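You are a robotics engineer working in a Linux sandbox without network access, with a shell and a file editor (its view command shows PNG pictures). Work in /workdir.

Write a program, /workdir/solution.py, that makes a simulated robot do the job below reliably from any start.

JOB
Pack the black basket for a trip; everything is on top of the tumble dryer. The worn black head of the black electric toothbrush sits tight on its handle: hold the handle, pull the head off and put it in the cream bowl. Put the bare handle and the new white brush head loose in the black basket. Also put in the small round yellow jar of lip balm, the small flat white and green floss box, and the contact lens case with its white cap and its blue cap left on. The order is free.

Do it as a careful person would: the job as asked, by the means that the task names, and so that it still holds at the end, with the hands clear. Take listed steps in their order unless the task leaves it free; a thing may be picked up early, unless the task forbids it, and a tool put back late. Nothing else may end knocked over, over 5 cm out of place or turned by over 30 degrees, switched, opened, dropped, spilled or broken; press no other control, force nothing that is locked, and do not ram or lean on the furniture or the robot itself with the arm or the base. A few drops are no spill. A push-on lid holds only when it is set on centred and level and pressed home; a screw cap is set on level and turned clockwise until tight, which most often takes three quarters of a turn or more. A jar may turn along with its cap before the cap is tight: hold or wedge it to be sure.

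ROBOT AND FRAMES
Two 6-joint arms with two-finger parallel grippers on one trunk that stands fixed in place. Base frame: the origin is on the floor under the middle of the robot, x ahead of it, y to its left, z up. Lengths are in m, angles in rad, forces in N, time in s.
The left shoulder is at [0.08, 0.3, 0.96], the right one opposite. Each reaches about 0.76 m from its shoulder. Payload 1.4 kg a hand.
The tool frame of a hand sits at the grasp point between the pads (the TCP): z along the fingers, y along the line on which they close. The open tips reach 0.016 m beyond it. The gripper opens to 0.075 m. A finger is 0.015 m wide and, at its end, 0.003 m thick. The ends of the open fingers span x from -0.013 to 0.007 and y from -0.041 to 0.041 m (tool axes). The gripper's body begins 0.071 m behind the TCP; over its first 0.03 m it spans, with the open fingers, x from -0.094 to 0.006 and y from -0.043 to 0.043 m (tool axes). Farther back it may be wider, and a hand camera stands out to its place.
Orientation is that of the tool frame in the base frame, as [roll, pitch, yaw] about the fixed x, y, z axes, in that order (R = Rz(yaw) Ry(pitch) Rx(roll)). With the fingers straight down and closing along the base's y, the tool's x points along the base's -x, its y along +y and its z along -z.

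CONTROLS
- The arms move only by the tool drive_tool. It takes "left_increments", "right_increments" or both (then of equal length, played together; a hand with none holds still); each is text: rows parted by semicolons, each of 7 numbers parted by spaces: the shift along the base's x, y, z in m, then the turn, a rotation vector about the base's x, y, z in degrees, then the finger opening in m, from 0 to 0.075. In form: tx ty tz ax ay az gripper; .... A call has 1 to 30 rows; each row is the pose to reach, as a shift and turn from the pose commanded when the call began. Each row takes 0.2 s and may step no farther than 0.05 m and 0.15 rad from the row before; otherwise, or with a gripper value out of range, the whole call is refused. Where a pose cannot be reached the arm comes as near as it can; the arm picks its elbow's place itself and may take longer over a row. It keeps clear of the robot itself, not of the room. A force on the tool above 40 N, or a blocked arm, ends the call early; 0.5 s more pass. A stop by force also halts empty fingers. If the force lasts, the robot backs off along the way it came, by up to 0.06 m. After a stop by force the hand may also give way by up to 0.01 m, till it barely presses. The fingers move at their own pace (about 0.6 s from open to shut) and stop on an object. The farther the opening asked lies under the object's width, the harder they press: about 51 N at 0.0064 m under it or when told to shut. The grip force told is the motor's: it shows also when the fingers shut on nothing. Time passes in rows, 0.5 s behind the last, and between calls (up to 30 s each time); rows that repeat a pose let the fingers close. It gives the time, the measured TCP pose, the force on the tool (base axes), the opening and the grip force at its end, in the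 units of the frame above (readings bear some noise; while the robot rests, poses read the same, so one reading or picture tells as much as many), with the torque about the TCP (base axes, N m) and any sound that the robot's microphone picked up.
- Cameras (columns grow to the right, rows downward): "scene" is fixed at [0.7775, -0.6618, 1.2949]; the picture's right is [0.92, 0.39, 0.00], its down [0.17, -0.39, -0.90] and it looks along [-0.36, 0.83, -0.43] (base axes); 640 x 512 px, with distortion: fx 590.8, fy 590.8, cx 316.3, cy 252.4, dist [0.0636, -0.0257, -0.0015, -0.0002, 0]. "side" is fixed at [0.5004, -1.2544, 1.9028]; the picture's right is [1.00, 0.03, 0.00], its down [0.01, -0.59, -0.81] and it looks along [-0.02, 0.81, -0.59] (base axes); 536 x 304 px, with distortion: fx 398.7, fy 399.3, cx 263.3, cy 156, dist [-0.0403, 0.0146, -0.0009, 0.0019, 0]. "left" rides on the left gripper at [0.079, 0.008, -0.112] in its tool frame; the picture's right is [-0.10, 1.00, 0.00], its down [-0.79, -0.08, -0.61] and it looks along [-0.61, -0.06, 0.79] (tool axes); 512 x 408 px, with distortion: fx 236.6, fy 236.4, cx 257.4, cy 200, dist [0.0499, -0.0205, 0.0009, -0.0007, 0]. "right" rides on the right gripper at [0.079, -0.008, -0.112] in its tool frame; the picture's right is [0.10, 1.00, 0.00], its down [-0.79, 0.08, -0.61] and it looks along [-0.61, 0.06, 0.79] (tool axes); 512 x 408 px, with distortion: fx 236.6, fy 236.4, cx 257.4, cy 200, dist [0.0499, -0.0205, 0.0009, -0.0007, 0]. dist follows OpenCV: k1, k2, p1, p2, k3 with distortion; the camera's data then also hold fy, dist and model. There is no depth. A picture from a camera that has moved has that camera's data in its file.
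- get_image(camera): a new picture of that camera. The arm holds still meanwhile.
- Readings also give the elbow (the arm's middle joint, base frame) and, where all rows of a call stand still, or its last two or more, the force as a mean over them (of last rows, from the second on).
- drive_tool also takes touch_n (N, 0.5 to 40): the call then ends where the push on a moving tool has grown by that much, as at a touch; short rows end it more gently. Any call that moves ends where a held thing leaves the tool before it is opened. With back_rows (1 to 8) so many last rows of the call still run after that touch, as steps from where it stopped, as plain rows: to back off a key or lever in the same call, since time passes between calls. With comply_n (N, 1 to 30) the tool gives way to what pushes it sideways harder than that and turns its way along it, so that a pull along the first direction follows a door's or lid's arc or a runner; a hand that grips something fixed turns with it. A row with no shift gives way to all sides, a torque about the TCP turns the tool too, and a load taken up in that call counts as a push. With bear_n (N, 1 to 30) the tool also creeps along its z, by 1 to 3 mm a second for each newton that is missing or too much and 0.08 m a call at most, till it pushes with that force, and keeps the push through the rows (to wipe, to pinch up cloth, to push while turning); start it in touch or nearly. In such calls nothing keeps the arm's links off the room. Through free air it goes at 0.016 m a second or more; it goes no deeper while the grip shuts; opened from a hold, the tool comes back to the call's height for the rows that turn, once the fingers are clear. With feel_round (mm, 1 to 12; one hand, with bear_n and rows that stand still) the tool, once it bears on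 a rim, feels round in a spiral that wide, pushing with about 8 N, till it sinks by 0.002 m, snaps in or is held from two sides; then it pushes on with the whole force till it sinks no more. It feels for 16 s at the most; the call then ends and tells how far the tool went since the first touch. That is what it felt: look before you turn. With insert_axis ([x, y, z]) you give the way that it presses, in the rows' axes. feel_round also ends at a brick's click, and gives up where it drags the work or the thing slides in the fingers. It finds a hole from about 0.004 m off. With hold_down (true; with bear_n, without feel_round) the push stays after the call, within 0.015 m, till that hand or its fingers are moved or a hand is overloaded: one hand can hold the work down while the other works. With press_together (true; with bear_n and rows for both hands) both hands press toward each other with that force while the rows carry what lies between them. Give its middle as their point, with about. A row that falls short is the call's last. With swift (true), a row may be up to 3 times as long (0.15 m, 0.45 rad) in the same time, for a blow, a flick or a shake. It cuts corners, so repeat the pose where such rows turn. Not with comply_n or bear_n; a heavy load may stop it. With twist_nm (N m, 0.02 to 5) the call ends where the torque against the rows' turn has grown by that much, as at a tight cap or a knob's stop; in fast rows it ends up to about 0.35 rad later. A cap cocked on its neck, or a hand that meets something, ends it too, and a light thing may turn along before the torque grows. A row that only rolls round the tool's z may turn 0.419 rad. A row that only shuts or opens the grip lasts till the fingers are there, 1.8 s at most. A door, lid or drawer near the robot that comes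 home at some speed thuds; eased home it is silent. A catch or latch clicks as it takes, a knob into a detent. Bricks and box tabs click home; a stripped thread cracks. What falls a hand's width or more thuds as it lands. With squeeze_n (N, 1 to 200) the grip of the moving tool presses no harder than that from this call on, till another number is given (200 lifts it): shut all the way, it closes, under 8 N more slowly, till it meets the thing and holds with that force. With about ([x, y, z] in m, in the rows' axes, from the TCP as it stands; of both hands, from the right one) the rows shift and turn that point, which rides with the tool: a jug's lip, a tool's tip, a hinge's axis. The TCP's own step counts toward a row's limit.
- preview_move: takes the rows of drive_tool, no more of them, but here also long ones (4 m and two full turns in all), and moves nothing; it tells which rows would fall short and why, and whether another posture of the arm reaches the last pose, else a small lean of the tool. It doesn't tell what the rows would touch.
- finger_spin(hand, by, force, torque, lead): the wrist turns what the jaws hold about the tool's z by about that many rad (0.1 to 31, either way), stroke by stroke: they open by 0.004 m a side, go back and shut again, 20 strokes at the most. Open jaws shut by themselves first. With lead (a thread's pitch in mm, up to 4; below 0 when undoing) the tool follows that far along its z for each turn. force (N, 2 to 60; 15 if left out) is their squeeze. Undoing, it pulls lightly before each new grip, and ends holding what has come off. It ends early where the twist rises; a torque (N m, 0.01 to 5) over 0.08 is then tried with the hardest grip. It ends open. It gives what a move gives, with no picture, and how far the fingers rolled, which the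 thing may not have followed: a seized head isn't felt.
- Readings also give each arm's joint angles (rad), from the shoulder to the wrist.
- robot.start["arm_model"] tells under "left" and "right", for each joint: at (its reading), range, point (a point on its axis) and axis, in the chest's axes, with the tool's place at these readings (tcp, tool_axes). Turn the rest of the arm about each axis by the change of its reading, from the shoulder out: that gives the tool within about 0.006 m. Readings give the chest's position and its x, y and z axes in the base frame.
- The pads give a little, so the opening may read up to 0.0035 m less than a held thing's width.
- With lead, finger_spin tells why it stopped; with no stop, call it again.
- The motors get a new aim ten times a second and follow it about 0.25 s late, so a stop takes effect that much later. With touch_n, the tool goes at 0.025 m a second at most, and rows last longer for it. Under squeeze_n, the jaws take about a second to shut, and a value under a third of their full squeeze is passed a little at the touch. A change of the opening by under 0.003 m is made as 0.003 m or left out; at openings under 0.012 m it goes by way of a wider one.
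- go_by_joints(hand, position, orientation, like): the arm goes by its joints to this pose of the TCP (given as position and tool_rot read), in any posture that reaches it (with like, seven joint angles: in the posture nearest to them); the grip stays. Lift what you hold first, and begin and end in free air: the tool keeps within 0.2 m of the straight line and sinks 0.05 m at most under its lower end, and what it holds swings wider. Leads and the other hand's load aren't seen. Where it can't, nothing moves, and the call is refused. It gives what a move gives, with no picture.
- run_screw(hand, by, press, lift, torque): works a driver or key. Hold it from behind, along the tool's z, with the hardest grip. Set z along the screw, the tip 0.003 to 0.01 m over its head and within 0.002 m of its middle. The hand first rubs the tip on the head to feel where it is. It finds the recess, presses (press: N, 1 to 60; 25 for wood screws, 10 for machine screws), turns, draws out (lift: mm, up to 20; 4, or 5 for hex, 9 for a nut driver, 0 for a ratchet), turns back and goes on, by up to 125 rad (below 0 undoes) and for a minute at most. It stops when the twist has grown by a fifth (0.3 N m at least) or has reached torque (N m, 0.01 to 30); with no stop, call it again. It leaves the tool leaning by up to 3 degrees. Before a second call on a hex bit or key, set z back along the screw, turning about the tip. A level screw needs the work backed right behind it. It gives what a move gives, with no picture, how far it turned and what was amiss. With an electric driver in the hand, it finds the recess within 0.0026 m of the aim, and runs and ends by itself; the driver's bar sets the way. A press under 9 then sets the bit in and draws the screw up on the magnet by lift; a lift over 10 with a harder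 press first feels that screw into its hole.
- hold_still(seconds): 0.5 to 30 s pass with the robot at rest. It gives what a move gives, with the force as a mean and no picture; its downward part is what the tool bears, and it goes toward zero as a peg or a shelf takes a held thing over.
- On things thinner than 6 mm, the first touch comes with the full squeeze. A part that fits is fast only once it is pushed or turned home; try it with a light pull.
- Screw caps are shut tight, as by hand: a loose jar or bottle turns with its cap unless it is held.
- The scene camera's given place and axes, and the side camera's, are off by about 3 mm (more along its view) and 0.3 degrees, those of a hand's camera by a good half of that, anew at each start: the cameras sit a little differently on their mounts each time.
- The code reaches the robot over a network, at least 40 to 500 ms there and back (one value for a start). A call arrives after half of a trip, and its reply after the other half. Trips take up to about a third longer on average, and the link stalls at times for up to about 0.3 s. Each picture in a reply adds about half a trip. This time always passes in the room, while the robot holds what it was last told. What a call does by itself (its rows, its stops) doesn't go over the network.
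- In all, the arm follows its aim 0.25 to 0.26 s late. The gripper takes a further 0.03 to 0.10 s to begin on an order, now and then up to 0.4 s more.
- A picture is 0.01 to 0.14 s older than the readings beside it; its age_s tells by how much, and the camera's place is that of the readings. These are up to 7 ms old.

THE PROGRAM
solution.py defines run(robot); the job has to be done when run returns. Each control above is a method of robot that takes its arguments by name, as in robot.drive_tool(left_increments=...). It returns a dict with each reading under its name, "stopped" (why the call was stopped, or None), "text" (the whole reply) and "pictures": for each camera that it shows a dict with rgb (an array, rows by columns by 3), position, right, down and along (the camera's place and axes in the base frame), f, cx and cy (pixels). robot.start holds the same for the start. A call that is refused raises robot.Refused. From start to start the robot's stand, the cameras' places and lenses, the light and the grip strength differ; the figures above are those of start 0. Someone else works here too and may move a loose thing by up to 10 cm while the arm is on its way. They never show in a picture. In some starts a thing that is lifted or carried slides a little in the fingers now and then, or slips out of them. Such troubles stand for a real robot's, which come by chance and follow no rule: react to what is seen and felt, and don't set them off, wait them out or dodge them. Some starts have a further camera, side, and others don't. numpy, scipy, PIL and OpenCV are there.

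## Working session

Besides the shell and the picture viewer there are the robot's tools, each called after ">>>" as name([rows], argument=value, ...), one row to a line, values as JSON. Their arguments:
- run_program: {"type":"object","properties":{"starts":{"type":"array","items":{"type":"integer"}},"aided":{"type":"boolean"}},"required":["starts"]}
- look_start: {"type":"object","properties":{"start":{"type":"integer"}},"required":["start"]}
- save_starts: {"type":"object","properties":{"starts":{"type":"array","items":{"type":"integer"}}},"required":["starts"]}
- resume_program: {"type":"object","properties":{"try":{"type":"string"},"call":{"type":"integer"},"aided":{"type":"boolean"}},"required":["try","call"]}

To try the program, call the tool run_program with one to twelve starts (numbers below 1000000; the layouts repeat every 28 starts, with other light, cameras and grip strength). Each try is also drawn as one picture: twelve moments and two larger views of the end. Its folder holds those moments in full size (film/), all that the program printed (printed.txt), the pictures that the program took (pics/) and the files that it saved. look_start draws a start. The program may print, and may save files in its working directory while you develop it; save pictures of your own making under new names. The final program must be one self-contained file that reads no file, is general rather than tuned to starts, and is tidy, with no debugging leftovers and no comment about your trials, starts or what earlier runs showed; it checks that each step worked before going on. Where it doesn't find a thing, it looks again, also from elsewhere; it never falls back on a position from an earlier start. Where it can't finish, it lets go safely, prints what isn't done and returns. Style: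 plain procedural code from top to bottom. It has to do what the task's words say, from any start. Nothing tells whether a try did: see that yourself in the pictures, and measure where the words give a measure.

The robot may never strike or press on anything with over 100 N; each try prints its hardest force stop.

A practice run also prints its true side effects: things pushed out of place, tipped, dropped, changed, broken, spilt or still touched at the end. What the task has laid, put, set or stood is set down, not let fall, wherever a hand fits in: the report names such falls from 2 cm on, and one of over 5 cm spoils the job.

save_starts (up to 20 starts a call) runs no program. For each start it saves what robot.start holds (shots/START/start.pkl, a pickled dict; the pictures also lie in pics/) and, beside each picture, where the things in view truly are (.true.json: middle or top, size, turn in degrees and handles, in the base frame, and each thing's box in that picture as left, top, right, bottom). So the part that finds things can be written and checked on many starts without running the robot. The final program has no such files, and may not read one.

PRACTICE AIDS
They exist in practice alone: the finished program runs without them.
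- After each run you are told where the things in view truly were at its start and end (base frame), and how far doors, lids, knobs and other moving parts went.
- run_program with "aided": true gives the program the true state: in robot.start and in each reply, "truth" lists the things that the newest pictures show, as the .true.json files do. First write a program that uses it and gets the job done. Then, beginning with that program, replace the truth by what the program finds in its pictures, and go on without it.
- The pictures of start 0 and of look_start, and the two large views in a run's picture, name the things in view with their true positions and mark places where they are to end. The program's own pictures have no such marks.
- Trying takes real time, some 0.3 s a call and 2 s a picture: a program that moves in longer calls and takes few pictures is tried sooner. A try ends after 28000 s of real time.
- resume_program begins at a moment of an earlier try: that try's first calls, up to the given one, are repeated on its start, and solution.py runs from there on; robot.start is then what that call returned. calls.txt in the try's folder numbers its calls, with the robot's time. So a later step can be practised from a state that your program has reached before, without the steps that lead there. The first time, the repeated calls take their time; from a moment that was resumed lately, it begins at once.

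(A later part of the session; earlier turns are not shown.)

```bash
cd /workdir && ls -la . src dev runs && wc -l src/* && cat src/1_geometry.py
```

```text
.:
total 96
drwxr-xr-x  8 agent agent  4096 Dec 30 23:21 .
drwxr-xr-x 22 root  root   4096 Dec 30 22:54 ..
drwxr-xr-x  2 agent agent  4096 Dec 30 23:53 dev
drwxr-xr-x  2 agent agent  4096 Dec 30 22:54 pics
drwxr-xr-x 12 agent agent  4096 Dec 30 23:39 runs
drwxr-xr-x 42 agent agent  4096 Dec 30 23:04 shots
-rw-r--r--  1 agent agent 64372 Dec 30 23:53 solution.py
drwxr-xr-x  2 agent agent  4096 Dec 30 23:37 src
drwxr-xr-x  3 agent agent  4096 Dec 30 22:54 start0

dev:
total 98172
drwxr-xr-x 2 agent agent     4096 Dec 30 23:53 .
drwxr-xr-x 8 agent agent     4096 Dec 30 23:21 ..
-rw-r--r-- 1 agent agent 40848710 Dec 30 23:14 D.pkl
-rw-r--r-- 1 agent agent 40810785 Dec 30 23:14 D2.pkl
-rw-r--r-- 1 agent agent    61381 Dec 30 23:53 _all.py
-rw-r--r-- 1 agent agent      483 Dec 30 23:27 build.py
-rw-r--r-- 1 agent agent      925 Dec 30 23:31 calls.py
-rw-r--r-- 1 agent agent     2701 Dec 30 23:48 data.py
-rw-r--r-- 1 agent agent     2030 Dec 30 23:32 expA.py
-rw-r--r-- 1 agent agent     6269 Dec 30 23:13 fit.py
-rw-r--r-- 1 agent agent     1172 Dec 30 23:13 fitall.py
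-rw-r--r-- 1 agent agent     1679 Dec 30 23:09 geo.py
-rw-r--r-- 1 agent agent     2991 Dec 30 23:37 harness.py
-rw-r--r-- 1 agent agent     1827 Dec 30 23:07 kin.py
-rw-r--r-- 1 agent agent     1355 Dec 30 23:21 lib.py
-rw-r--r-- 1 agent agent  4080672 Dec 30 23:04 m0.png
-rw-r--r-- 1 agent agent  4268894 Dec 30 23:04 m18.png
-rw-r--r-- 1 agent agent  4222159 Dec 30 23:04 m27.png
-rw-r--r-- 1 agent agent  4332034 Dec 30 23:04 m9.png
-rw-r--r-- 1 agent agent      754 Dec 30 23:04 mont.py
-rw-r--r-- 1 agent agent      489 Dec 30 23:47 pics.py
-rw-r--r-- 1 agent agent     2286 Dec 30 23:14 shape.py
-rw-r--r-- 1 agent agent     3646 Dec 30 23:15 shape2.py
-rw-r--r-- 1 agent agent     1343 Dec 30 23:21 t1.py
-rw-r--r-- 1 agent agent     1817 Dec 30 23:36 t2.py
-rw-r--r-- 1 agent agent      969 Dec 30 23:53 t3.py
-rw-r--r-- 1 agent agent      471 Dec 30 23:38 t4.py
-rw-r--r-- 1 agent agent     2409 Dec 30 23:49 t5.py
-rw-r--r-- 1 agent agent      778 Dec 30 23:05 tab.py
-rw-r--r-- 1 agent agent   470949 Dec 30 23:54 v.png
-rw-r--r-- 1 agent agent      260 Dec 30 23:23 v1.py
-rw-r--r-- 1 agent agent  1322830 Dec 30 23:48 v2.png

runs:
total 48
drwxr-xr-x 12 agent agent 4096 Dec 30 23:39 .
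drwxr-xr-x  8 agent agent 4096 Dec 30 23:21 ..
drwxr-xr-x  4 agent agent 4096 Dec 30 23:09 003_start0
drwxr-xr-x  4 agent agent 4096 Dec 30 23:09 003_start2
drwxr-xr-x  4 agent agent 4096 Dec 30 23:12 004_start1
drwxr-xr-x  4 agent agent 4096 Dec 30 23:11 004_start3
drwxr-xr-x  4 agent agent 4096 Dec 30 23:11 004_start5
drwxr-xr-x  4 agent agent 4096 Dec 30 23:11 004_start6
drwxr-xr-x  4 agent agent 4096 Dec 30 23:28 005_start1
drwxr-xr-x  4 agent agent 4096 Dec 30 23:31 006_start1
drwxr-xr-x  4 agent agent 4096 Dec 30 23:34 007_start1
drwxr-xr-x  4 agent agent 4096 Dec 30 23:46 008_start0

src:
total 76
drwxr-xr-x 2 agent agent  4096 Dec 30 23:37 .
drwxr-xr-x 8 agent agent  4096 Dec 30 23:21 ..
-rw-r--r-- 1 agent agent 12943 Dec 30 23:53 1_geometry.py
-rw-r--r-- 1 agent agent 18675 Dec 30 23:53 2_vision.py
-rw-r--r-- 1 agent agent 11201 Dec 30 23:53 3_motion.py
-rw-r--r-- 1 agent agent  7603 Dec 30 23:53 4_plans.py
-rw-r--r-- 1 agent agent 10959 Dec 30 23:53 5_task.py
  305 src/1_geometry.py
  341 src/2_vision.py
  241 src/3_motion.py
  149 src/4_plans.py
  253 src/5_task.py
 1289 total
"""Pack the black basket and put the toothbrush's worn head in the cream bowl.

Things are found by fitting their outlines to the hand cameras' pictures. The
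basket's outline also tells how far each arm's joints lie from their readings.
Poses are 4 x 4 matrices in the base frame; lengths are in m, angles in rad.
"""
import cv2
import numpy as np
from scipy.spatial import cKDTree
from scipy.spatial.transform import Rotation

HANDS = ("left", "right")
DEG = np.pi / 180
JOINTS = [0, 1, 3, 4, 5, 6]
APPLIANCE_HEIGHT = 0.85
WORK_X = (0.28, 0.82)
WORK_Y = (-0.42, 0.50)
FULL_OPEN = 0.075
ROW_STEP = 0.025
ROW_TURN = 0.12
FAR = 0.03
WALL = 0.003
BLOCKED = 0.02

state = {}


# ---------------------------------------------------------------- geometry

def shift(x=0.0, y=0.0, z=0.0):
    x, y, z = np.broadcast_arrays(x, y, z)
    pose = np.tile(np.eye(4), x.shape + (1, 1))
    pose[..., :3, 3] = np.stack([x, y, z], -1)
    return pose


def turn(axis, angle):
    angle = np.asarray(angle, float)
    i, j = {"x": (1, 2), "y": (2, 0), "z": (0, 1)}[axis]
    pose = np.tile(np.eye(4), angle.shape + (1, 1))
    pose[..., i, i] = pose[..., j, j] = np.cos(angle)
    pose[..., j, i] = np.sin(angle)
    pose[..., i, j] = -np.sin(angle)
    return pose


def twist(values):
    """The pose for a shift and a rotation vector."""
    values = np.asarray(values, float)
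    pose = shift(values[..., 0], values[..., 1], values[..., 2])
    spins = Rotation.from_rotvec(values[..., 3:6].reshape(-1, 3).copy())
    pose[..., :3, :3] = spins.as_matrix().reshape(values.shape[:-1] + (3, 3))
    return pose


def difference(start, end):
    """Shift and rotation vector, in base axes, from one pose to another."""
    spin = Rotation.from_matrix(end[:3, :3] @ start[:3, :3].T).as_rotvec()
    return np.r_[end[:3, 3] - start[:3, 3], spin]


def displaced(pose, values):
    """The pose shifted, and turned about its own origin, in base axes."""
    result = twist(values) @ pose
    result[..., :3, 3] = pose[..., :3, 3] + np.asarray(values)[..., :3]
    return result


def inv(pose):
    return np.linalg.inv(pose)


def moved(pose, points):
    return points @ np.swapaxes(pose[..., :3, :3], -1, -2) + pose[..., None, :3, 3]


def heading(pose):
    return np.arctan2(pose[..., 1, 0], pose[..., 0, 0])


def pointing(yaw, pitch, roll=0.0):
    """Fingers down, leaning ahead by pitch, rolled sideways, then turned by yaw."""
    return turn("z", yaw) @ turn("x", roll) @ turn("y", np.pi - np.asarray(pitch))


def combinations(*ranges):
    return [axis.ravel() for axis in np.meshgrid(*ranges, indexing="ij")]


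def span(low, high, step):
    return np.arange(low, high + step / 2, step)


# ---------------------------------------------------------------- the things

def slab(half_length, half_width, corner, z, x=0.0):
    """Points round a level rectangle with rounded corners."""
    points = []
    for quarter, (sx, sy) in enumerate([(1, 1), (-1, 1), (-1, -1), (1, -1)]):
        for angle in (quarter + np.linspace(0, 1, 7)) * np.pi / 2:
            points.append([x + sx * (half_length - corner) + corner * np.cos(angle),
                           sy * (half_width - corner) + corner * np.sin(angle), z])
    return np.array(points)


def upright(profile, x=0.0):
    """Points of a round upright body, from pairs of height and radius."""
    return np.concatenate([slab(radius, radius, radius, z, x) for z, radius in profile])


def lying(profile, z, x=0.0):
    """Points of a round body that lies along x, from pairs of place and radius."""
    return upright(profile)[:, [2, 0, 1]] + [x, 0, z]


def patch(start, end, half_width, z):
    """A grid of points on a level rectangle."""
    return np.transpose(combinations(np.linspace(start, end, 8), np.linspace(-half_width, half_width, 9), [z]))


def in_layers(lower, upper, count):
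    return np.concatenate([lower + share * (upper - lower) for share in np.linspace(0, 1, count)])


HANDLE_AXIS = 0.015
HEAD_AXIS = 0.006
HEAD_ON_HANDLE = -0.116
HANDLE = [(-0.075, 0.0056), (-0.0706, 0.0118), (-0.045, 0.0137), (-0.01, 0.0135), (0.02, 0.0131),
          (0.0724, 0.012), (0.0754, 0.009)]
STEM = [(-0.029, 0.0031), (-0.005, 0.0041), (0.018, 0.005), (0.041, 0.006)]
TIP = [(-0.040, 0.002), (-0.038, 0.0047), (-0.034, 0.006), (-0.030, 0.0047), (-0.028, 0.002)]

# parts: convex bodies with their colours; anchor: a point in the part that the colour mark
# picks out; size: half length, half width, corner radius, height, taper; period: the turn
# after which the thing looks the same; grips: place along x, the hand's yaw and its
# leeway in degrees, the width between the fingers and the best pitch in degrees.
THINGS = {
    "basket": dict(
        parts=[("black", in_layers(slab(0.0847, 0.040, 0.003, 0), slab(0.0943, 0.049, 0.005, 0.09), 2))],
        mark="jet", anchor=(0, 0, 0.045), size=(0.0945, 0.0495, 0.006, 0.09, 0.0095), period=180),
    "bowl": dict(
        parts=[("cream", upright([(0, 0.032), (0.022, 0.0423), (0.046, 0.0478)]))],
        signs=[("cream", patch(-0.025, 0.025, 0.025, 0.046), 0.5)], least=[0.45],
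        mark="cream", anchor=(0, 0, 0.03), size=(0.048, 0.048, 0.048, 0.046, 0.014), period=0),
    "mug": dict(
        parts=[("teal", upright([(0, 0.0302), (0.096, 0.0338)]))],
        mark="teal", anchor=(0, 0, 0.05), size=(0.036, 0.036, 0.036, 0.097, 0), period=0),
    "lip balm": dict(
        parts=[("yellow", upright([(0.001, 0.0175), (0.026, 0.0175)]))],
        mark="yellow", anchor=(0, 0, 0.014), size=(0.018, 0.018, 0.018, 0.026, 0), period=0,
        grips=[(0.0, 0, 180, 0.036, 25)]),
    "lens case": dict(
        parts=[("blue", upright([(0.005, 0.015), (0.016, 0.015)], 0.016)),
               ("white", upright([(0.011, 0.015), (0.016, 0.015)], -0.016))],
        least=[0.65, 0.4], mark="blue", anchor=(0.016, 0, 0.014), size=(0.031, 0.015, 0.015, 0.016, 0), period=360,
        grips=[(0.0, 0, 0, 0.028, 20), (0.0, 180, 0, 0.028, 20)]),
    "floss": dict(
        parts=[("green", np.concatenate([slab(0.004, 0.0205, 0.002, 0.0145, 0.0195),
                                         slab(0.002, 0.021, 0.002, 0.003, 0.023)])),
               ("white", slab(0.0195, 0.0195, 0.004, 0.015, -0.004))],
        signs=[("print", patch(0.003, 0.010, 0.012, 0.016), 0.0)], least=[0.65, 0.0],
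        mark="green", anchor=(0.021, 0, 0.014), size=(0.025, 0.021, 0.004, 0.016, 0), period=360,
        grips=[(-0.005, 0, 0, 0.042, 20), (0.0, 180, 0, 0.042, 20),
               (0.0, 90, 0, 0.05, 20), (0.0, -90, 0, 0.05, 20)]),
    "new head": dict(
        parts=[("white", lying([(place, radius - 0.001) for place, radius in STEM], HEAD_AXIS + 0.001, -0.005))],
        signs=[("mint", patch(-0.041, -0.027, 0.012, HEAD_AXIS), 0.06),
               ("pale", patch(-0.03, 0.03, 0.011, HEAD_AXIS), 0.88)], least=[0.55],
        mark="mint", anchor=(-0.034, 0, HEAD_AXIS), size=(0.041, 0.008, 0.006, 0.013, 0), period=360,
        grips=[(0.008, 0, 0, 0.0095, 20), (0.008, 180, 0, 0.0095, 20)]),
    "worn head": dict(
        parts=[("black", lying(STEM, HEAD_AXIS)), ("black", lying(TIP, HEAD_AXIS))],
        mark="black", anchor=(0.02, 0, HEAD_AXIS), size=(0.041, 0.008, 0.006, 0.013, 0), period=360,
        grips=[(0.008, 0, 0, 0.0095, 20), (0.008, 180, 0, 0.0095, 20)]),
    "handle": dict(
        parts=[("black", lying(HANDLE, HANDLE_AXIS))],
        mark="black", anchor=(0, 0, HANDLE_AXIS), size=(0.076, 0.014, 0.006, 0.028, 0), period=360,
        grips=[(0.01, 180, 0, 0.027, 24), (-0.015, 0, 0, 0.027, 20)]),
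    "toothbrush": dict(
        parts=[("black", lying(HANDLE, HANDLE_AXIS)),
               ("dark", lying(STEM, HANDLE_AXIS, HEAD_ON_HANDLE)),
               ("dark", lying(TIP, HANDLE_AXIS, HEAD_ON_HANDLE))],
        mark="black", anchor=(-0.04, 0, HANDLE_AXIS), size=(0.117, 0.014, 0.006, 0.028, 0), middle=-0.041,
        period=360, grips=[(-0.098, 0, 0, 0.0105, 35)]),
}


# ---------------------------------------------------------------- the arms

def forward(hand, angles):
    """The tool's pose at these joint angles."""
    model = state["arms"][hand]
    pose = state["chest"]
    for joint, angle in zip(JOINTS, np.moveaxis(angles, -1, 0)):
        axis, point = np.array(model["axis"][joint]), np.array(model["point"][joint])
        spin = np.multiply.outer(angle - model["at"][joint], np.r_[0, 0, 0, axis / np.linalg.norm(axis)])
        pose = pose @ twist(spin + np.r_[point, 0, 0, 0]) @ shift(*-point)
    tool = shift(*model["tcp"])
    tool[:3, :3] = Rotation.from_matrix(np.transpose(model["tool_axes"])).as_matrix()
    return pose @ tool


def posture(hand, poses):
    """Heading, shoulder, elbow and wrist angles of the linkage, and its stretch (1 is straight)."""
    model = state["arms"][hand]
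    point, axis = np.array(model["point"]), np.array(model["axis"])
    upper, fore = np.linalg.norm(point[3] - point[1]), np.linalg.norm(point[4] - point[3])
    crossing = point[6] + axis[6] * ((point[5] - point[6]) @ axis[6])
    local = inv(state["chest"]) @ poses
    wrist = moved(local, (np.array(model["tool_axes"]) @ (crossing - model["tcp"]))[None])[..., 0, :]
    yaw = np.arctan2(wrist[..., 1] - point[0, 1], wrist[..., 0] - point[0, 0])
    axes = turn("z", -yaw) @ local
    lean = np.arctan2(axes[..., 0, 2], -axes[..., 2, 2])
    side = np.arcsin(np.clip(axes[..., 1, 2], -1, 1))
    rest = turn("x", -side) @ turn("y", lean) @ axes
    roll = np.arctan2(-rest[..., 0, 1], rest[..., 1, 1])
    link = np.linalg.norm(crossing - point[4])
    out = (np.linalg.norm(wrist[..., :2] - point[0, :2], axis=-1)
           - np.linalg.norm(point[1, :2] - point[0, :2]) - link * np.sin(lean))
    up = wrist[..., 2] - point[1, 2] + link * np.cos(lean)
    reach = np.hypot(out, up)
    elbow = np.arccos(np.clip((reach ** 2 - upper ** 2 - fore ** 2) / (2 * upper * fore), -1, 1))
    shoulder = np.arctan2(out, up) - np.arctan2(fore * np.sin(elbow), upper + fore * np.cos(elbow))
    angles = np.stack([yaw, shoulder, elbow, np.pi - lean - shoulder - elbow, side, roll], -1)
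    return angles, reach / (upper + fore)


def inverse(hand, poses):
    """Joint angles for tool poses, and how much room the arm has left there (below 0: none)."""
    model = state["arms"][hand]
    axis, limits = np.array(model["axis"]), np.array(model["range"])[JOINTS]
    home = np.array(model["at"])[JOINTS]
    signs = np.sign([axis[0, 2], axis[1, 1], axis[3, 1], axis[4, 1], axis[5, 0], axis[6, 2]])
    linkage, stretch = posture(hand, poses)
    angles = home + signs * (linkage - posture(hand, forward(hand, home))[0])
    read = angles - joint_errors(hand)
    room = np.minimum(read - limits[:, 0], limits[:, 1] - read).min(-1) - 0.06
    return angles, np.minimum(room, (0.982 - stretch) * 5)


def arm_slice(hand):
    return slice(0, 6) if hand == "left" else slice(6, 12)


def joint_errors(hand):
    return state["estimate"][arm_slice(hand)]


def read_pose(hand):
    pose = shift(*state["reading"][hand + "_position"])
    pose[:3, :3] = Rotation.from_euler("xyz", state["reading"][hand + "_tool_rot"]).as_matrix()
    return pose


def read_angles(hand):
    return np.array(state["reading"][hand + "_joint angles"])[JOINTS]


def correction(hand, angles, errors):
    """Takes a pose that rides on the hand from where it is read to where it is."""
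    return forward(hand, angles + errors) @ inv(forward(hand, angles))


def tool_pose(hand):
    return correction(hand, read_angles(hand), joint_errors(hand)) @ read_pose(hand)


def finger_gap(hand):
    return state["reading"][hand + "_finger_gap"]


def top():
    """Height of the dryer's top."""
    return state["estimate"][12]


def on_top(x, y, yaw):
    return shift(x, y, top()) @ turn("z", yaw)


def begin(robot):
    """Sets up what is known at the start.

    The estimate holds six joint errors for each arm, the top's height and the basket's x, y and yaw.
    """
    start = robot.start
    chest = shift(*start["chest position"])
    chest[:3, :3] = np.transpose(start["chest axes"])
    state.clear()
    state.update(robot=robot, reading=start, arms=start["arm_model"], chest=chest,
                 estimate=np.r_[np.zeros(12), APPLIANCE_HEIGHT, 0, 0, 0],
                 spread=np.diag(np.r_[np.zeros(12), 0.004, 1, 1, 1] ** 2),
                 places={}, held={}, packed={}, commanded={}, gaps={}, widths={}, taken_at={},
                 resting=["mug", "bowl", "lip balm", "floss", "lens case", "toothbrush", "new head"])
    for hand in HANDS:
        angles = read_angles(hand)
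        tool = forward(hand, angles)
        lever = np.transpose([difference(tool, forward(hand, angles + 1e-4 * unit))[:3] / 1e-4
                              for unit in np.eye(6)])
        certainty = np.eye(6) / (3.5 * DEG) ** 2 + lever.T @ lever / 0.004 ** 2
        state["spread"][arm_slice(hand), arm_slice(hand)] = inv(certainty)
        state["commanded"][hand] = read_pose(hand)
        state["gaps"][hand] = FULL_OPEN
```

```bash
cd /workdir && cat src/2_vision.py
```

```text
# ---------------------------------------------------------------- seeing

FINGER_TIP = np.array([(0.009, 0, 0.013), (0.009, 0.002, 0.013), (-0.001, 0, 0.013),
                       (0.009, 0.008, -0.019), (-0.03, 0, -0.019), (0.009, 0, -0.019)])
FINGER_ROOT = np.array([(0.009, 0.008, -0.019), (-0.03, 0, -0.019), (0.009, 0, -0.019),
                        (0.009, 0.024, -0.053), (0.008, 0.024, -0.072), (0.008, 0, -0.072),
                        (-0.06, 0, -0.045), (-0.06, 0.024, -0.075)])
PALM = np.array(combinations([-0.094, 0.009], [-0.05, 0.05], [-0.064, -0.13])).T
WRIST = np.array(combinations([-0.13, -0.01], [-0.04, 0.04], [-0.1, -0.28])).T
STALK = np.array(combinations([-0.02, 0.097], [-0.02, 0.02], [-0.095, -0.13])).T


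def hand_bodies(gap):
    fingers = [(body + [0, gap / 2, 0]) * [1, side, 1] for body in (FINGER_TIP, FINGER_ROOT) for side in (-1, 1)]
    return fingers + [PALM]


def pixels(view, points):
    """Where points, given in the camera's frame, lie in the picture."""
    lens = view["lens"]
    k1, k2, p1, p2, k3 = lens["dist"]
    depth = np.maximum(points[..., 2], 1e-3)
    x, y = np.clip(points[..., 0] / depth, -6, 6), np.clip(points[..., 1] / depth, -6, 6)
    r2 = np.minimum(x * x + y * y, 2.2)
    radial = 1 + r2 * (k1 + r2 * (k2 + r2 * k3))
    return np.stack([lens["f"] * (x * radial + 2 * p1 * x * y + p2 * (r2 + 2 * x * x)) + lens["cx"],
                     lens["fy"] * (y * radial + p1 * (r2 + 2 * y * y) + 2 * p2 * x * y) + lens["cy"]], -1)


def ahead(points):
    """The corners of a convex body, cut off just before the camera."""
    front, back = points[points[:, 2] >= 0.02], points[points[:, 2] < 0.02]
    share = (front[:, None, 2:] - 0.02) / (front[:, None, 2:] - back[None, :, 2:])
    return np.concatenate([front, (front[:, None] + share * (back[None] - front[:, None])).reshape(-1, 3)])


def footprint(view, bodies, pose, margin):
    """The pixels that convex bodies at this pose cover."""
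    mask = np.zeros(view["shape"], np.uint8)
    for body in bodies:
        points = ahead(moved(inv(view["camera"]) @ pose, body))
        if len(points) > 2:
            corners = np.round(pixels(view, points)).astype(np.int32)
            cv2.fillConvexPoly(mask, cv2.convexHull(corners), 1)
    return cv2.dilate(mask, cv2.getStructuringElement(cv2.MORPH_ELLIPSE, (2 * margin + 1,) * 2)) > 0


def sample(image, spots):
    """Values of a picture between its pixels; NaN outside it."""
    flat = spots.reshape(-1, 2).astype(np.float32)
    padded = np.pad(flat, ((0, 1024 - len(flat) % 1024), (0, 0))).reshape(-1, 1024, 2)
    values = cv2.remap(image, padded, None, cv2.INTER_LINEAR, borderValue=np.nan)
    return values.ravel()[:len(flat)].reshape(spots.shape[:-1])


def make_view(camera, picture):
    """Turns a picture into colour maps that do not depend on the light, with the hands masked out."""
    read = shift(*picture["position"])
    read[:3, :3] = Rotation.from_matrix(np.transpose([picture[key] for key in ("right", "down", "along")])).as_matrix()
    rgb = cv2.GaussianBlur(np.asarray(picture["rgb"], np.float32), (0, 0), 0.7)
    view = dict(name=camera, seen=[], lens=picture, shape=rgb.shape[:2], read=read, camera=read)
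    if camera in HANDS:
        view["camera"] = correction(camera, read_angles(camera), joint_errors(camera)) @ read
    hidden = np.zeros(view["shape"], bool)
    for hand in HANDS:
        bodies = hand_bodies(finger_gap(hand)) + ([] if hand == camera else [WRIST, STALK])
        hidden |= footprint(view, bodies, tool_pose(hand), 4 if hand == camera else 7)
    grey = rgb.mean(2)
    white = np.percentile(grey[~hidden], 80)
    surface = rgb[~hidden & (grey > 0.55 * white) & (rgb.max(2) < 248)]
    tint = np.median(surface / surface.mean(1, keepdims=True), 0) if len(surface) > 200 else np.ones(3)
    red, green, blue = np.moveaxis(rgb / tint.astype(np.float32), 2, 0)
    level = 0.5 * cv2.GaussianBlur(grey, (0, 0), 4) + 0.2 * white
    light = grey / white
    view["colours"] = dict(
        black=-np.log(np.minimum(light, 0.7) + 0.05) / 0.5,
        white=np.log(np.maximum(light, 0.15)) / 0.05,
        yellow=(red - blue) / level / 0.25,
        blue=(blue - red) / level / 0.25,
        green=(green - red) / level / 0.12,
        teal=((green + blue) / 2 - red) / level / 0.07,
        cream=cv2.GaussianBlur(red - blue, (0, 0), 0.8) / level / 0.045)
    view["colours"]["dark"] = view["colours"]["black"]
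    smooth = cv2.GaussianBlur(rgb / tint.astype(np.float32), (0, 0), 0.8)
    red, green, blue = np.moveaxis(smooth / (smooth.mean(2, keepdims=True) + 0.05 * white), 2, 0)
    view["marks"] = dict(
        jet=light < 0.26,
        black=light < 0.45,
        yellow=(red - blue > 0.4) & (green - blue > 0.2),
        blue=(blue - red > 0.6) & (blue - green > 0.35),
        green=(green - red > 0.25) & (green > blue - 0.03),
        teal=(green - red > 0.1) & (blue - red > 0.1) & (np.abs(blue - green) < 0.15),
        mint=(green - red > 0.07) & (green - blue > 0.03) & (light > 0.25),
        print=(green - red > 0.035) & (light > 0.25),
        pale=light > 0.35,
        cream=(red - blue > 0.06) & (red - blue < 0.45) & (light > 0.3))
    view["light"] = light
    view["hidden"] = hidden
    return view


def colour_maps(view, name, hidden):
    return {colour: np.where(hidden, np.nan, view["colours"][colour]).astype(np.float32)
            for colour, _ in THINGS[name]["parts"]}


def outline(view, name, relative, spacing):
    """Points along a thing's outline (in its own frame), with outward normals in the picture and colours."""
    hulls = []
    for colour, body in THINGS[name]["parts"]:
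        points = ahead(moved(relative, body))
        if len(points) > 2:
            flat = points[:, :2] / points[:, 2:] * view["lens"]["f"]
            order = cv2.convexHull(flat.astype(np.float32), returnPoints=False)[:, 0]
            edges = np.roll(flat[order], -1, 0) - flat[order]
            lengths = np.linalg.norm(edges, axis=1) + 1e-9
            hulls.append((colour, points[order], flat[order], lengths, edges[:, ::-1] * [1, -1] / lengths[:, None]))
    spots, normals, colours = [np.zeros((0, 3))], [np.zeros((0, 2))], []
    for index, (colour, points, flat, lengths, outward) in enumerate(hulls):
        ends = np.r_[0, np.cumsum(lengths)]
        along = np.arange(spacing / 2, ends[-1], spacing)
        edge = np.searchsorted(ends, along) - 1
        share = ((along - ends[edge]) / lengths[edge])[:, None]
        first, second = points[edge], np.roll(points, -1, 0)[edge]
        share = share / second[:, 2:] / (share / second[:, 2:] + (1 - share) / first[:, 2:])
        spot = first + share * (second - first)
        seen = spot[:, :2] / spot[:, 2:] * view["lens"]["f"]
        keep = np.abs(seen).max(1) < 0.8 * view["shape"][1]
        for other, (_, _, corners, _, sides) in enumerate(hulls):
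            if other != index:
                keep &= (seen @ sides.T - (corners * sides).sum(1)).max(1) > 1
        spots.append(spot[keep])
        normals.append(outward[edge][keep])
        colours += [colour] * keep.sum()
    return moved(inv(relative), np.concatenate(spots)), np.concatenate(normals), np.array(colours, str)


def match_edges(view, maps, name, relative, reach):
    """For each outline point, the strongest edge of its colour within reach pixels (NaN if none)."""
    points, normals, colours = outline(view, name, relative, 3)
    spots = pixels(view, moved(relative, points))
    steps = span(-reach - 1.5, reach + 1.5, 0.5)
    profiles = np.full((len(points), len(steps)), np.nan)
    for colour, image in maps.items():
        mine = colours == colour
        profiles[mine] = sample(image, spots[mine, None] + normals[mine, None] * steps[:, None])
    drops = profiles[:, :-4] - profiles[:, 4:]
    visible = np.isfinite(drops[:, drops.shape[1] // 2])
    drops = np.nan_to_num(drops, nan=-1)
    peaks = (drops[:, 1:-1] >= drops[:, :-2]) & (drops[:, 1:-1] >= drops[:, 2:]) & (drops[:, 2:] > 0) & (drops[:, :-2] > 0)
    nearness = 1 - 0.4 * np.abs(steps[3:-3]) / reach
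    best = (drops[:, 1:-1] * peaks * nearness).argmax(1)
    before, peak, after = (drops[np.arange(len(best)), best + k] for k in range(3))
    offset = steps[3:-3][best] + 0.25 * (before - after) / np.minimum(before - 2 * peak + after, -1e-6)
    offset[~visible | (peak < 0.35) | ~peaks[np.arange(len(best)), best]] = np.nan
    return points, normals, colours, spots + normals * offset[:, None], visible


def fit_outline(view, maps, name, relative_of, prior, spread, start, reaches):
    """Fits the values that relative_of turns into the thing's pose in the camera's frame.

    Gives the values, their spread and, for each colour, the share of the visible outline that lies on
    edges and the share of the outline that is visible. One more value takes up the swelling by blur.
    """
    prior, values = np.r_[prior, 0.3], np.r_[start, 0.3]
    certainty = np.diag(np.r_[np.zeros(len(start)), 1 / 0.5 ** 2])
    certainty[:-1, :-1] = inv(spread)
    for reach in reaches:
        points, normals, colours, edges, visible = match_edges(view, maps, name, relative_of(values[:-1]), reach)
        found = np.isfinite(edges[:, 0])

        def misses(guess):
            spots = pixels(view, moved(relative_of(guess[:-1]), points[found]))
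            return ((spots - edges[found]) * normals[found]).sum(1) - guess[-1]

        miss = misses(values)
        slopes = np.transpose([(misses(values + 1e-5 * unit) - miss) / 1e-5 for unit in np.eye(len(values))])
        for _ in range(4):
            weights = np.where(colours[found] == "white", 0.1, 0.3) / (1 + (miss / max(0.8, reach / 3)) ** 2)
            normal = slopes.T @ (weights[:, None] * slopes) + certainty
            step = np.linalg.solve(normal, slopes.T @ (weights * miss) + certainty @ (values - prior))
            values, miss = values - step, miss - slopes @ step
    good = np.zeros(len(found), bool)
    good[found] = np.abs(miss) < np.where(colours[found] == "white", 2.5, 1.6)
    parts = [colours == colour for colour in maps]
    quality = np.array([good[part].sum() / max(6, visible[part].sum()) for part in parts])
    shown = np.array([visible[part].sum() / max(1, part.sum()) for part in parts])
    return values[:-1], inv(normal)[:-1, :-1], quality, shown


def signs_of(view, name, relative, hidden):
    """For each of a thing's signs, how far the share of its patch that shows it lies over the least share."""
    shares = []
    for mark, points, least in THINGS[name].get("signs", []):
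        values = sample(np.where(hidden, np.nan, view["marks"][mark]).astype(np.float32), pixels(view, moved(relative, points)))
        shares.append(np.nansum(values) / np.isfinite(values).sum() - least if np.isfinite(values).mean() > 0.5 else 0)
    return np.array(shares + [0])


def sight_range(name):
    return 0.55 if THINGS[name]["size"][3] > 0.04 else 0.4


def guesses(view, maps, name, hidden, near):
    """The most likely x, y and yaw of a thing that rests on the top, best first."""
    thing = THINGS[name]
    step = 0.008 if thing["size"][3] > 0.04 else 0.003
    anchor = np.array(thing["anchor"], float)
    xs, ys = span(*WORK_X, step), span(*WORK_Y, step)
    grid = np.transpose(combinations(xs, ys, [top() + anchor[2]]))
    taken = hidden.copy()
    for other, pose in state["places"].items():
        if other in view["seen"] and other != name:
            taken |= footprint(view, [thing_points(other)], pose, 5)
    mark = (view["marks"][thing["mark"]] & ~taken).astype(np.float32)
    seeds = sample(mark, pixels(view, moved(inv(view["camera"]), grid))) > 0.5
    if thing["mark"] == "mint":
        seeds = cv2.dilate(seeds.reshape(len(xs), -1).astype(np.uint8), np.ones((5, 5), np.uint8)).ravel() > 0
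    if near is not None:
        seeds &= np.linalg.norm(grid - moved(near, anchor[None]), axis=1) < 0.03
    grid = grid[seeds & (np.linalg.norm(grid - view["camera"][:3, 3], axis=1) < sight_range(name))]
    cells = np.unique(np.floor(grid[:, :2] / 0.06), axis=0, return_inverse=True)[1].ravel()
    yaws = np.arange(0, max(thing["period"], 1), 20) * DEG
    if near is not None and thing["period"] and thing["size"][0] > 0.05:
        yaws = heading(near) + np.array([-20, 0, 20]) * DEG
    fine = np.array([-8, -4, 0, 4, 8] if thing["period"] else [0]) * DEG
    weights = {colour: 0.4 if colour == "white" else 1 for colour in maps}
    results = []
    for cell in np.unique(cells):
        spots = grid[cells == cell]
        for yaw in yaws:
            relative = inv(view["camera"]) @ shift(*spots.mean(0)) @ turn("z", yaw) @ shift(*-anchor)
            extent = view["lens"]["f"] * thing["size"][0] / max(relative[2, 3], 0.05)
            points, normals, colours = outline(view, name, relative, max(extent / 9, 2))
            if len(points) < 12:
                continue
            outward = np.c_[normals, np.zeros(len(normals))] @ relative[:3, :3] * step
            x, spin = combinations(np.arange(len(spots)), yaw + fine)
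            poses = shift(*spots[x].T) @ turn("z", spin) @ shift(*-anchor)
            relatives = (inv(view["camera"]) @ poses).astype(np.float32)
            scores = 0
            for colour, image in maps.items():
                mine = colours == colour
                inner, outer = (sample(image, pixels(view, moved(relatives, probes.astype(np.float32))))
                                for probes in (points[mine] - outward[mine], points[mine] + outward[mine]))
                contrast = np.nan_to_num(np.clip(inner - outer, -1, 1), nan=0.2).sum(1) / max(mine.sum(), 1)
                scores = scores + contrast * weights[colour]
            best = scores.argmax()
            results.append((scores[best] / sum(weights.values()), *poses[best, :2, 3], spin[best]))
    chosen = []
    for score, *place in sorted(results, reverse=True):
        distinct = all(np.abs(np.subtract(place, other) / [0.01, 0.01, 0.3]).max() > 1 for other in chosen)
        if score > 0.25 and distinct and len(chosen) < 6:
            chosen.append(np.array(place))
    return chosen


def out_of_sight(view, name):
    """Pixels that tell nothing about a thing on the top: the hands, their loads and the basket."""
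    hidden = view["hidden"].copy()
    for hand, (load, grip) in state["held"].items():
        hidden |= footprint(view, [body for _, body in THINGS[load]["parts"]], tool_pose(hand) @ grip, 8)
    if name != "basket" and "basket" in state["places"]:
        hidden |= footprint(view, [THINGS["basket"]["parts"][0][1]], state["places"]["basket"], 3)
    return hidden


def in_sight(view, name, pose):
    """The share of a thing at this pose that the picture would show."""
    points = moved(inv(view["camera"]) @ pose, thing_points(name))
    if points[:, 2].min() < 0.03 or np.linalg.norm(points.mean(0)) > sight_range(name):
        return 0.0
    return np.mean(sample((~out_of_sight(view, name)).astype(np.float32), pixels(view, points)) > 0.5)


def spot(view, name, near=None):
    """The pose of a thing that rests on the top, or None if this picture does not show it there."""
    hidden = out_of_sight(view, name)
    maps = colour_maps(view, name, hidden)
    to_camera = inv(view["camera"])
    spread = np.diag([0.006, 0.006, 0.15 if THINGS[name]["period"] else 1e-3]) ** 2
    starts = guesses(view, maps, name, hidden, near)
    if near is not None:
        starts.insert(0, np.r_[near[:2, 3], heading(near)])
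    least = THINGS[name].get("least", 0.65)
    best, best_score = None, 0
    for start in starts:
        place, _, quality, visible = fit_outline(view, maps, name, lambda values: to_camera @ on_top(*values),
                                                 start, spread, start, (7, 5, 4, 3, 3))
        signs = signs_of(view, name, to_camera @ on_top(*place), hidden)
        score = (quality * (0.7 + 0.3 * visible)).mean() + 0.5 * np.minimum(signs, 0.4).sum()
        state.setdefault("trace", []).append((name, place, quality, visible, signs, score))  #D
        sound = (quality >= least).all() and signs.min() >= 0 and visible.min() > (0.55 if near is None else 0.35)
        if sound and score > best_score + 0.02:
            best, best_score = on_top(*place), score
    return best


def shows_inside(view, name, vessel):
    """Whether the colour of a thing shows in the opening of a vessel."""
    length, width, corner, height, _ = THINGS[vessel]["size"]
    opening = footprint(view, [slab(length - 0.006, width - 0.006, max(corner - 0.006, 0), height)], state["places"][vessel], 0)
    return (view["marks"][THINGS[name]["mark"]] & opening & ~view["hidden"]).sum() >= 12


def sight_basket(view):
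    """Updates the basket's place and the joint errors from the basket's outline; tells if it showed."""
    hand = view["name"]
    hidden = out_of_sight(view, "basket")
    maps = colour_maps(view, "basket", hidden)
    angles, tool = read_angles(hand), read_pose(hand)
    lens_on_tool = inv(tool) @ view["read"]

    def relative_of(values):
        camera = correction(hand, angles, values[arm_slice(hand)]) @ tool @ twist(values[16:]) @ lens_on_tool
        return inv(camera) @ shift(*values[13:15], values[12]) @ turn("z", values[15])

    def attempt(place, loose, reaches):
        prior = np.r_[state["estimate"][:13], place, np.zeros(6)]
        spread = np.diag(np.r_[np.zeros(16), [0.0013] * 3, [0.004] * 3] ** 2)
        spread[:16, :16] = state["spread"] + np.diag(np.r_[[0.0015] * 12, 0, 0.0007, 0.0007, 0.004] ** 2)
        if loose:
            spread[13:16, :] = spread[:, 13:16] = 0
            spread[13:16, 13:16] = np.diag([0.05, 0.05, 0.5]) ** 2
        values, after, [quality], [visible] = fit_outline(view, maps, "basket", relative_of, prior, spread, prior, reaches)
        surprise = (values - prior) @ np.linalg.solve(spread, values - prior)
        state.setdefault("trace", []).append(("basket", values[13:16], quality, visible, surprise, loose))  #D
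        if quality < 0.65 or visible < (0.4 if loose else 0.25) or surprise > 35:
            return False
        state["estimate"], state["spread"] = values[:16], after[:16, :16]
        state["places"]["basket"] = on_top(*values[13:16])
        view["camera"] = correction(hand, angles, joint_errors(hand)) @ view["read"]
        return True

    unsure = np.sqrt(np.trace(state["spread"][arm_slice(hand), arm_slice(hand)])) > 4.5 * DEG
    wide = (24, 16, 12, 8, 5, 3, 3)
    if "basket" in state["places"] and attempt(state["estimate"][13:], False, wide if unsure else wide[3:]):
        return True
    return any(attempt(place, True, wide) for place in guesses(view, maps, "basket", hidden, None)[:2])
```

```bash
cd /workdir && cat src/3_motion.py
```

```text
# ---------------------------------------------------------------- keeping clear

def shell(layers, spacing):
    """Points on a body whose layers are given as z, lowest x, highest x, lowest y and highest y."""
    points = []
    for lower, upper in zip(layers, layers[1:]):
        for z, x0, x1, y0, y1 in np.linspace(lower, upper, int((lower[0] - upper[0]) / spacing) + 2):
            corners = np.array([(x0, y0, z), (x1, y0, z), (x1, y1, z), (x0, y1, z), (x0, y0, z)])
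            for start, end in zip(corners, corners[1:]):
                points.append(np.linspace(start, end, int(np.linalg.norm(end - start) / spacing) + 1, endpoint=False))
    return np.unique(np.concatenate(points).round(5), axis=0)


FINGER = shell([(0.016, -0.008, 0.007, 0, 0.003), (-0.05, -0.07, 0.008, 0, 0.025),
                (-0.071, -0.08, 0.008, 0, 0.025)], 0.011)
HOUSING = np.concatenate([
    shell([(-0.071, -0.094, 0.006, -0.043, 0.043), (-0.1, -0.094, 0.006, -0.043, 0.043)], 0.016),
    shell([(-0.13, -0.11, 0.0, -0.05, 0.05), (-0.23, -0.11, 0.0, -0.05, 0.05)], 0.04),
    shell([(-0.105, 0.0, 0.06, -0.008, 0.008), (-0.12, 0.0, 0.06, -0.008, 0.008)], 0.017),
    shell([(-0.098, 0.06, 0.1, -0.022, 0.022), (-0.135, 0.06, 0.1, -0.022, 0.022)], 0.015)])


def hand_points(gap):
    finger = FINGER + [0, gap / 2, 0]
    return np.concatenate([finger, finger * [1, -1, 1], HOUSING])


def thing_points(name):
    """Points on the box round a thing, with its rounded corners."""
    length, width, corner, height, _ = THINGS[name]["size"]
    ring = slab(length, width, corner, 0, THINGS[name].get("middle", 0))[::3]
    ring = np.concatenate([np.linspace(start, end, int(np.linalg.norm(end - start) / 0.015) + 1, endpoint=False)
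                           for start, end in zip(ring, np.roll(ring, -1, 0))])
    return np.concatenate([ring, ring + [0, 0, height]])


def distance_to(name, pose, points):
    """How far points are from a thing; the basket and the bowl are hollow."""
    length, width, corner, height, taper = THINGS[name]["size"]
    x, y, z = moved(inv(pose).astype(np.float32), points).T
    x, y = np.abs(x - THINGS[name].get("middle", 0)) - length + corner, np.abs(y) - width + corner
    side = np.hypot(np.maximum(x, 0), np.maximum(y, 0)) + np.minimum(np.maximum(x, y), 0) - corner
    if taper:
        side = np.maximum(side - 0.004, -side - WALL - taper * np.clip(1 - z / height, 0, 1))
    return np.hypot(np.maximum(side, 0), np.maximum(z - height, 0)) + np.minimum(np.maximum(side, z - height), 0)


def clearance(poses, points, things):
    """For each pose, how far the points that ride on it stay from these things (FAR at the most)."""
    cloud = moved(poses.astype(np.float32), points.astype(np.float32))
    least = np.full(cloud.shape[:-1], FAR, np.float32)
    for name, pose in things.items():
        box = moved(pose, thing_points(name))
        low, high = box.min(0) - FAR, box.max(0) + FAR
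        near = cloud[..., 2] < high[2]
        for axis in (0, 1):
            near &= (cloud[..., axis] > low[axis]) & (cloud[..., axis] < high[axis])
        least[near] = np.minimum(least[near], distance_to(name, pose, cloud[near]))
    return least.min(-1)


def apart(poses, points, others):
    """For each pose, how far the points that ride on it stay from other points (2 FAR at the most)."""
    return np.minimum(cKDTree(others).query(moved(poses, points), distance_upper_bound=2 * FAR)[0].min(-1), 2 * FAR)


def lowest(poses, points):
    """For each pose, how high the lowest of its points is over the top."""
    return (poses[..., 2, :3] @ points.T).min(-1) + poses[..., 2, 3] - top()


def over_top(points):
    """How far points lie inside the part of the top that things were seen to stand on."""
    near, far = state["known top"]
    return np.minimum(points[..., :2] - near, far - points[..., :2]).min(-1)


def obstacles(*apart_from):
    return {name: pose for name, pose in state["places"].items() if name not in apart_from}


def load_points(hand):
    """Points of what the hand holds, in the tool's frame."""
    if hand not in state["held"]:
        return np.zeros((0, 3))
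    name, grip = state["held"][hand]
    return moved(grip, thing_points(name))


def other_hand(hand):
    return HANDS[hand == "left"]


def body_of(hand):
    """Points of a hand and its load, where they are now."""
    return moved(tool_pose(hand), np.concatenate([hand_points(finger_gap(hand)), load_points(hand)]))


def best_of(merit, low, high, count=300, rounds=7):
    """The values between low and high with the highest merit, and that merit, by ever closer sampling."""
    random = np.random.default_rng(0)
    low, high = np.array(low, float), np.array(high, float)
    values = random.uniform(low, high, (6 * count, len(low)))
    merits = merit(*values.T)
    for width in 0.16 * 0.68 ** np.arange(rounds):
        kept = np.argsort(-merits)[:count // 15]
        fresh = values[random.choice(kept, count)] + width * (high - low) * random.normal(size=(count, len(low)))
        fresh = np.clip(fresh, low, high)
        values, merits = np.concatenate([values[kept], fresh]), np.r_[merits[kept], merit(*fresh.T)]
    return values[merits.argmax()], merits.max()


def shortfall(value, wanted):
    return np.maximum(wanted - value, 0)


# ---------------------------------------------------------------- moving

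def bearing(hand, poses):
    """The direction from the shoulder to these poses."""
    shoulder = moved(state["chest"], np.array(state["arms"][hand]["point"][:1]))[0]
    return np.arctan2(poses[..., 1, 3] - shoulder[1], poses[..., 0, 3] - shoulder[0])


def leaned_out(hand, poses, angles):
    """The poses with the fingers turned away from the shoulder by these angles."""
    way = bearing(hand, poses)
    zero = np.zeros(np.broadcast(way, angles).shape)
    return displaced(poses, np.stack([zero, zero, zero, angles * np.sin(way), -angles * np.cos(way), zero], -1))


def within_reach(hand, poses):
    """The poses, leaned out just as far as the arm needs it, and the room that it then has."""
    options = leaned_out(hand, poses[:, None], span(0, 50, 1.5) * DEG)
    room = inverse(hand, options)[1]
    choice = np.minimum(room, 0).argmax(1)
    return options[np.arange(len(poses)), choice], room[np.arange(len(poses)), choice]


def between(start, end, step):
    """Poses from start (left out) to end, a row apart."""
    change = difference(start, end)
    count = int(max(np.linalg.norm(change[:3]) / step, np.linalg.norm(change[3:]) / ROW_TURN)) + 1
    return list(displaced(start, np.outer(np.arange(1, count + 1) / count, change)))


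def as_read(hand, pose):
    """What the arm reads when its tool truly is at this pose."""
    return inv(correction(hand, inverse(hand, pose)[0] - joint_errors(hand), joint_errors(hand))) @ pose


def play(rows, **options):
    """Drives the hands through lists of commanded poses; tells why the robot stopped early, or None."""
    count = max(map(len, rows.values()))
    for first in range(0, count, 24):
        batch = {hand: [poses[min(row, len(poses) - 1)] for row in range(first, min(first + 24, count))]
                 for hand, poses in rows.items()}
        for hand, poses in batch.items():
            changes = [difference(state["commanded"][hand], pose) / np.repeat([1, DEG], 3) for pose in poses]
            options[hand + "_increments"] = "; ".join(
                " ".join(f"{value:.5f}" for value in (*change, state["gaps"][hand])) for change in changes)
        state["reading"] = state["robot"].drive_tool(**options)
        for hand, poses in batch.items():
            cut_short = state["reading"]["stopped"] or "out of reach" in state["reading"]["text"]
            state["commanded"][hand] = read_pose(hand) if cut_short else poses[-1]
        if state["reading"]["stopped"]:
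            return state["reading"]["stopped"]
    return None


def follow(hand, path, step=ROW_STEP, **options):
    """Moves a hand through true poses."""
    rows = [state["commanded"][hand]]
    for pose in path:
        rows += between(rows[-1], as_read(hand, pose), step)
    return play({hand: rows[1:]}, **options)


def nudge(hand, change, step=ROW_STEP, **options):
    """Shifts and turns the commanded pose of a hand."""
    start = state["commanded"][hand]
    return play({hand: between(start, displaced(start, change), step)}, **options)


def pressing(hand):
    """How far under the hand its command lies."""
    return read_pose(hand)[2, 3] - state["commanded"][hand][2, 3]


def approach(hand, path):
    """Goes from pose to pose, making up for the soft joints each time; tells whether nothing was in the way."""
    for pose in path:
        miss = difference(read_pose(hand), as_read(hand, pose))
        if np.linalg.norm(miss[:3]) > 0.0015 and (nudge(hand, miss, 0.012) or pressing(hand) > BLOCKED):
            return False
    return True


def set_gap(hand, gap, **options):
    state["gaps"][hand] = float(np.clip(gap, 0, FULL_OPEN))
    return play({hand: [state["commanded"][hand]] * 2}, **options)


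def route(hand, goal):
    """The lowest and straightest way to the goal, up, across and down, that keeps clear; or else the clearest."""
    start = tool_pose(hand)
    ends = inverse(hand, np.array([start, goal]))[0]
    count = max(len(between(start, goal, ROW_STEP)) + 1, int(np.abs(ends[1] - ends[0]).max() / ROW_TURN) + 2)
    across = forward(hand, np.linspace(*ends, count))
    across[:, :3, 3] = np.linspace(start[:3, 3], goal[:3, 3], count)
    arc = np.sin(np.linspace(0, np.pi, count))
    load, others = load_points(hand), body_of(other_hand(hand))
    points = np.concatenate([hand_points(max(finger_gap(hand), state["gaps"][hand])), load])
    bends = span(-0.06, 0.06, 0.03) if len(load) else [0]
    options = np.transpose(combinations(span(min(start[2, 3], goal[2, 3]), top() + 0.25, 0.015), bends, bends))
    best, best_margin = None, -np.inf
    for level, x, y in sorted(options, key=lambda option: option[0] + 0.6 * np.hypot(*option[1:])):
        raised = shift(x * arc, y * arc, shortfall(across[:, 2, 3], level)) @ across
        path = np.array([start] + between(start, raised[0], 0.02) + list(raised) + between(raised[-1], goal, 0.02))
        to_ends = np.linalg.norm(path[:, None, :2, 3] - [start[:2, 3], goal[:2, 3]], axis=-1)
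        path, room = within_reach(hand, path)
        free = np.minimum(clearance(path, points, obstacles()), lowest(path, points) + 0.005)
        if len(load):
            free = np.minimum(free, over_top(moved(path, load).mean(1)) + 0.02)
        free = np.minimum(free, apart(path, points[::3], others) - 0.01)
        wanted = np.minimum(0.02, (free[[0, -1]] - 0.003 + 0.4 * to_ends).min(1))
        margin = min((free - wanted).min(), room.min() / 5 + 0.01)
        if margin > best_margin:
            best, best_margin = path[1:], margin
        if margin >= 0:
            break
    return best, best_margin


def travel(hand, goal):
    """Takes a hand to a pose in free air; tells why it stopped early, or None."""
    path, margin = route(hand, goal)
    log("travel", hand, len(path), "margin", margin, "top", path[:, 2, 3].max())  #D
    return follow(hand, path, 0.045)
```

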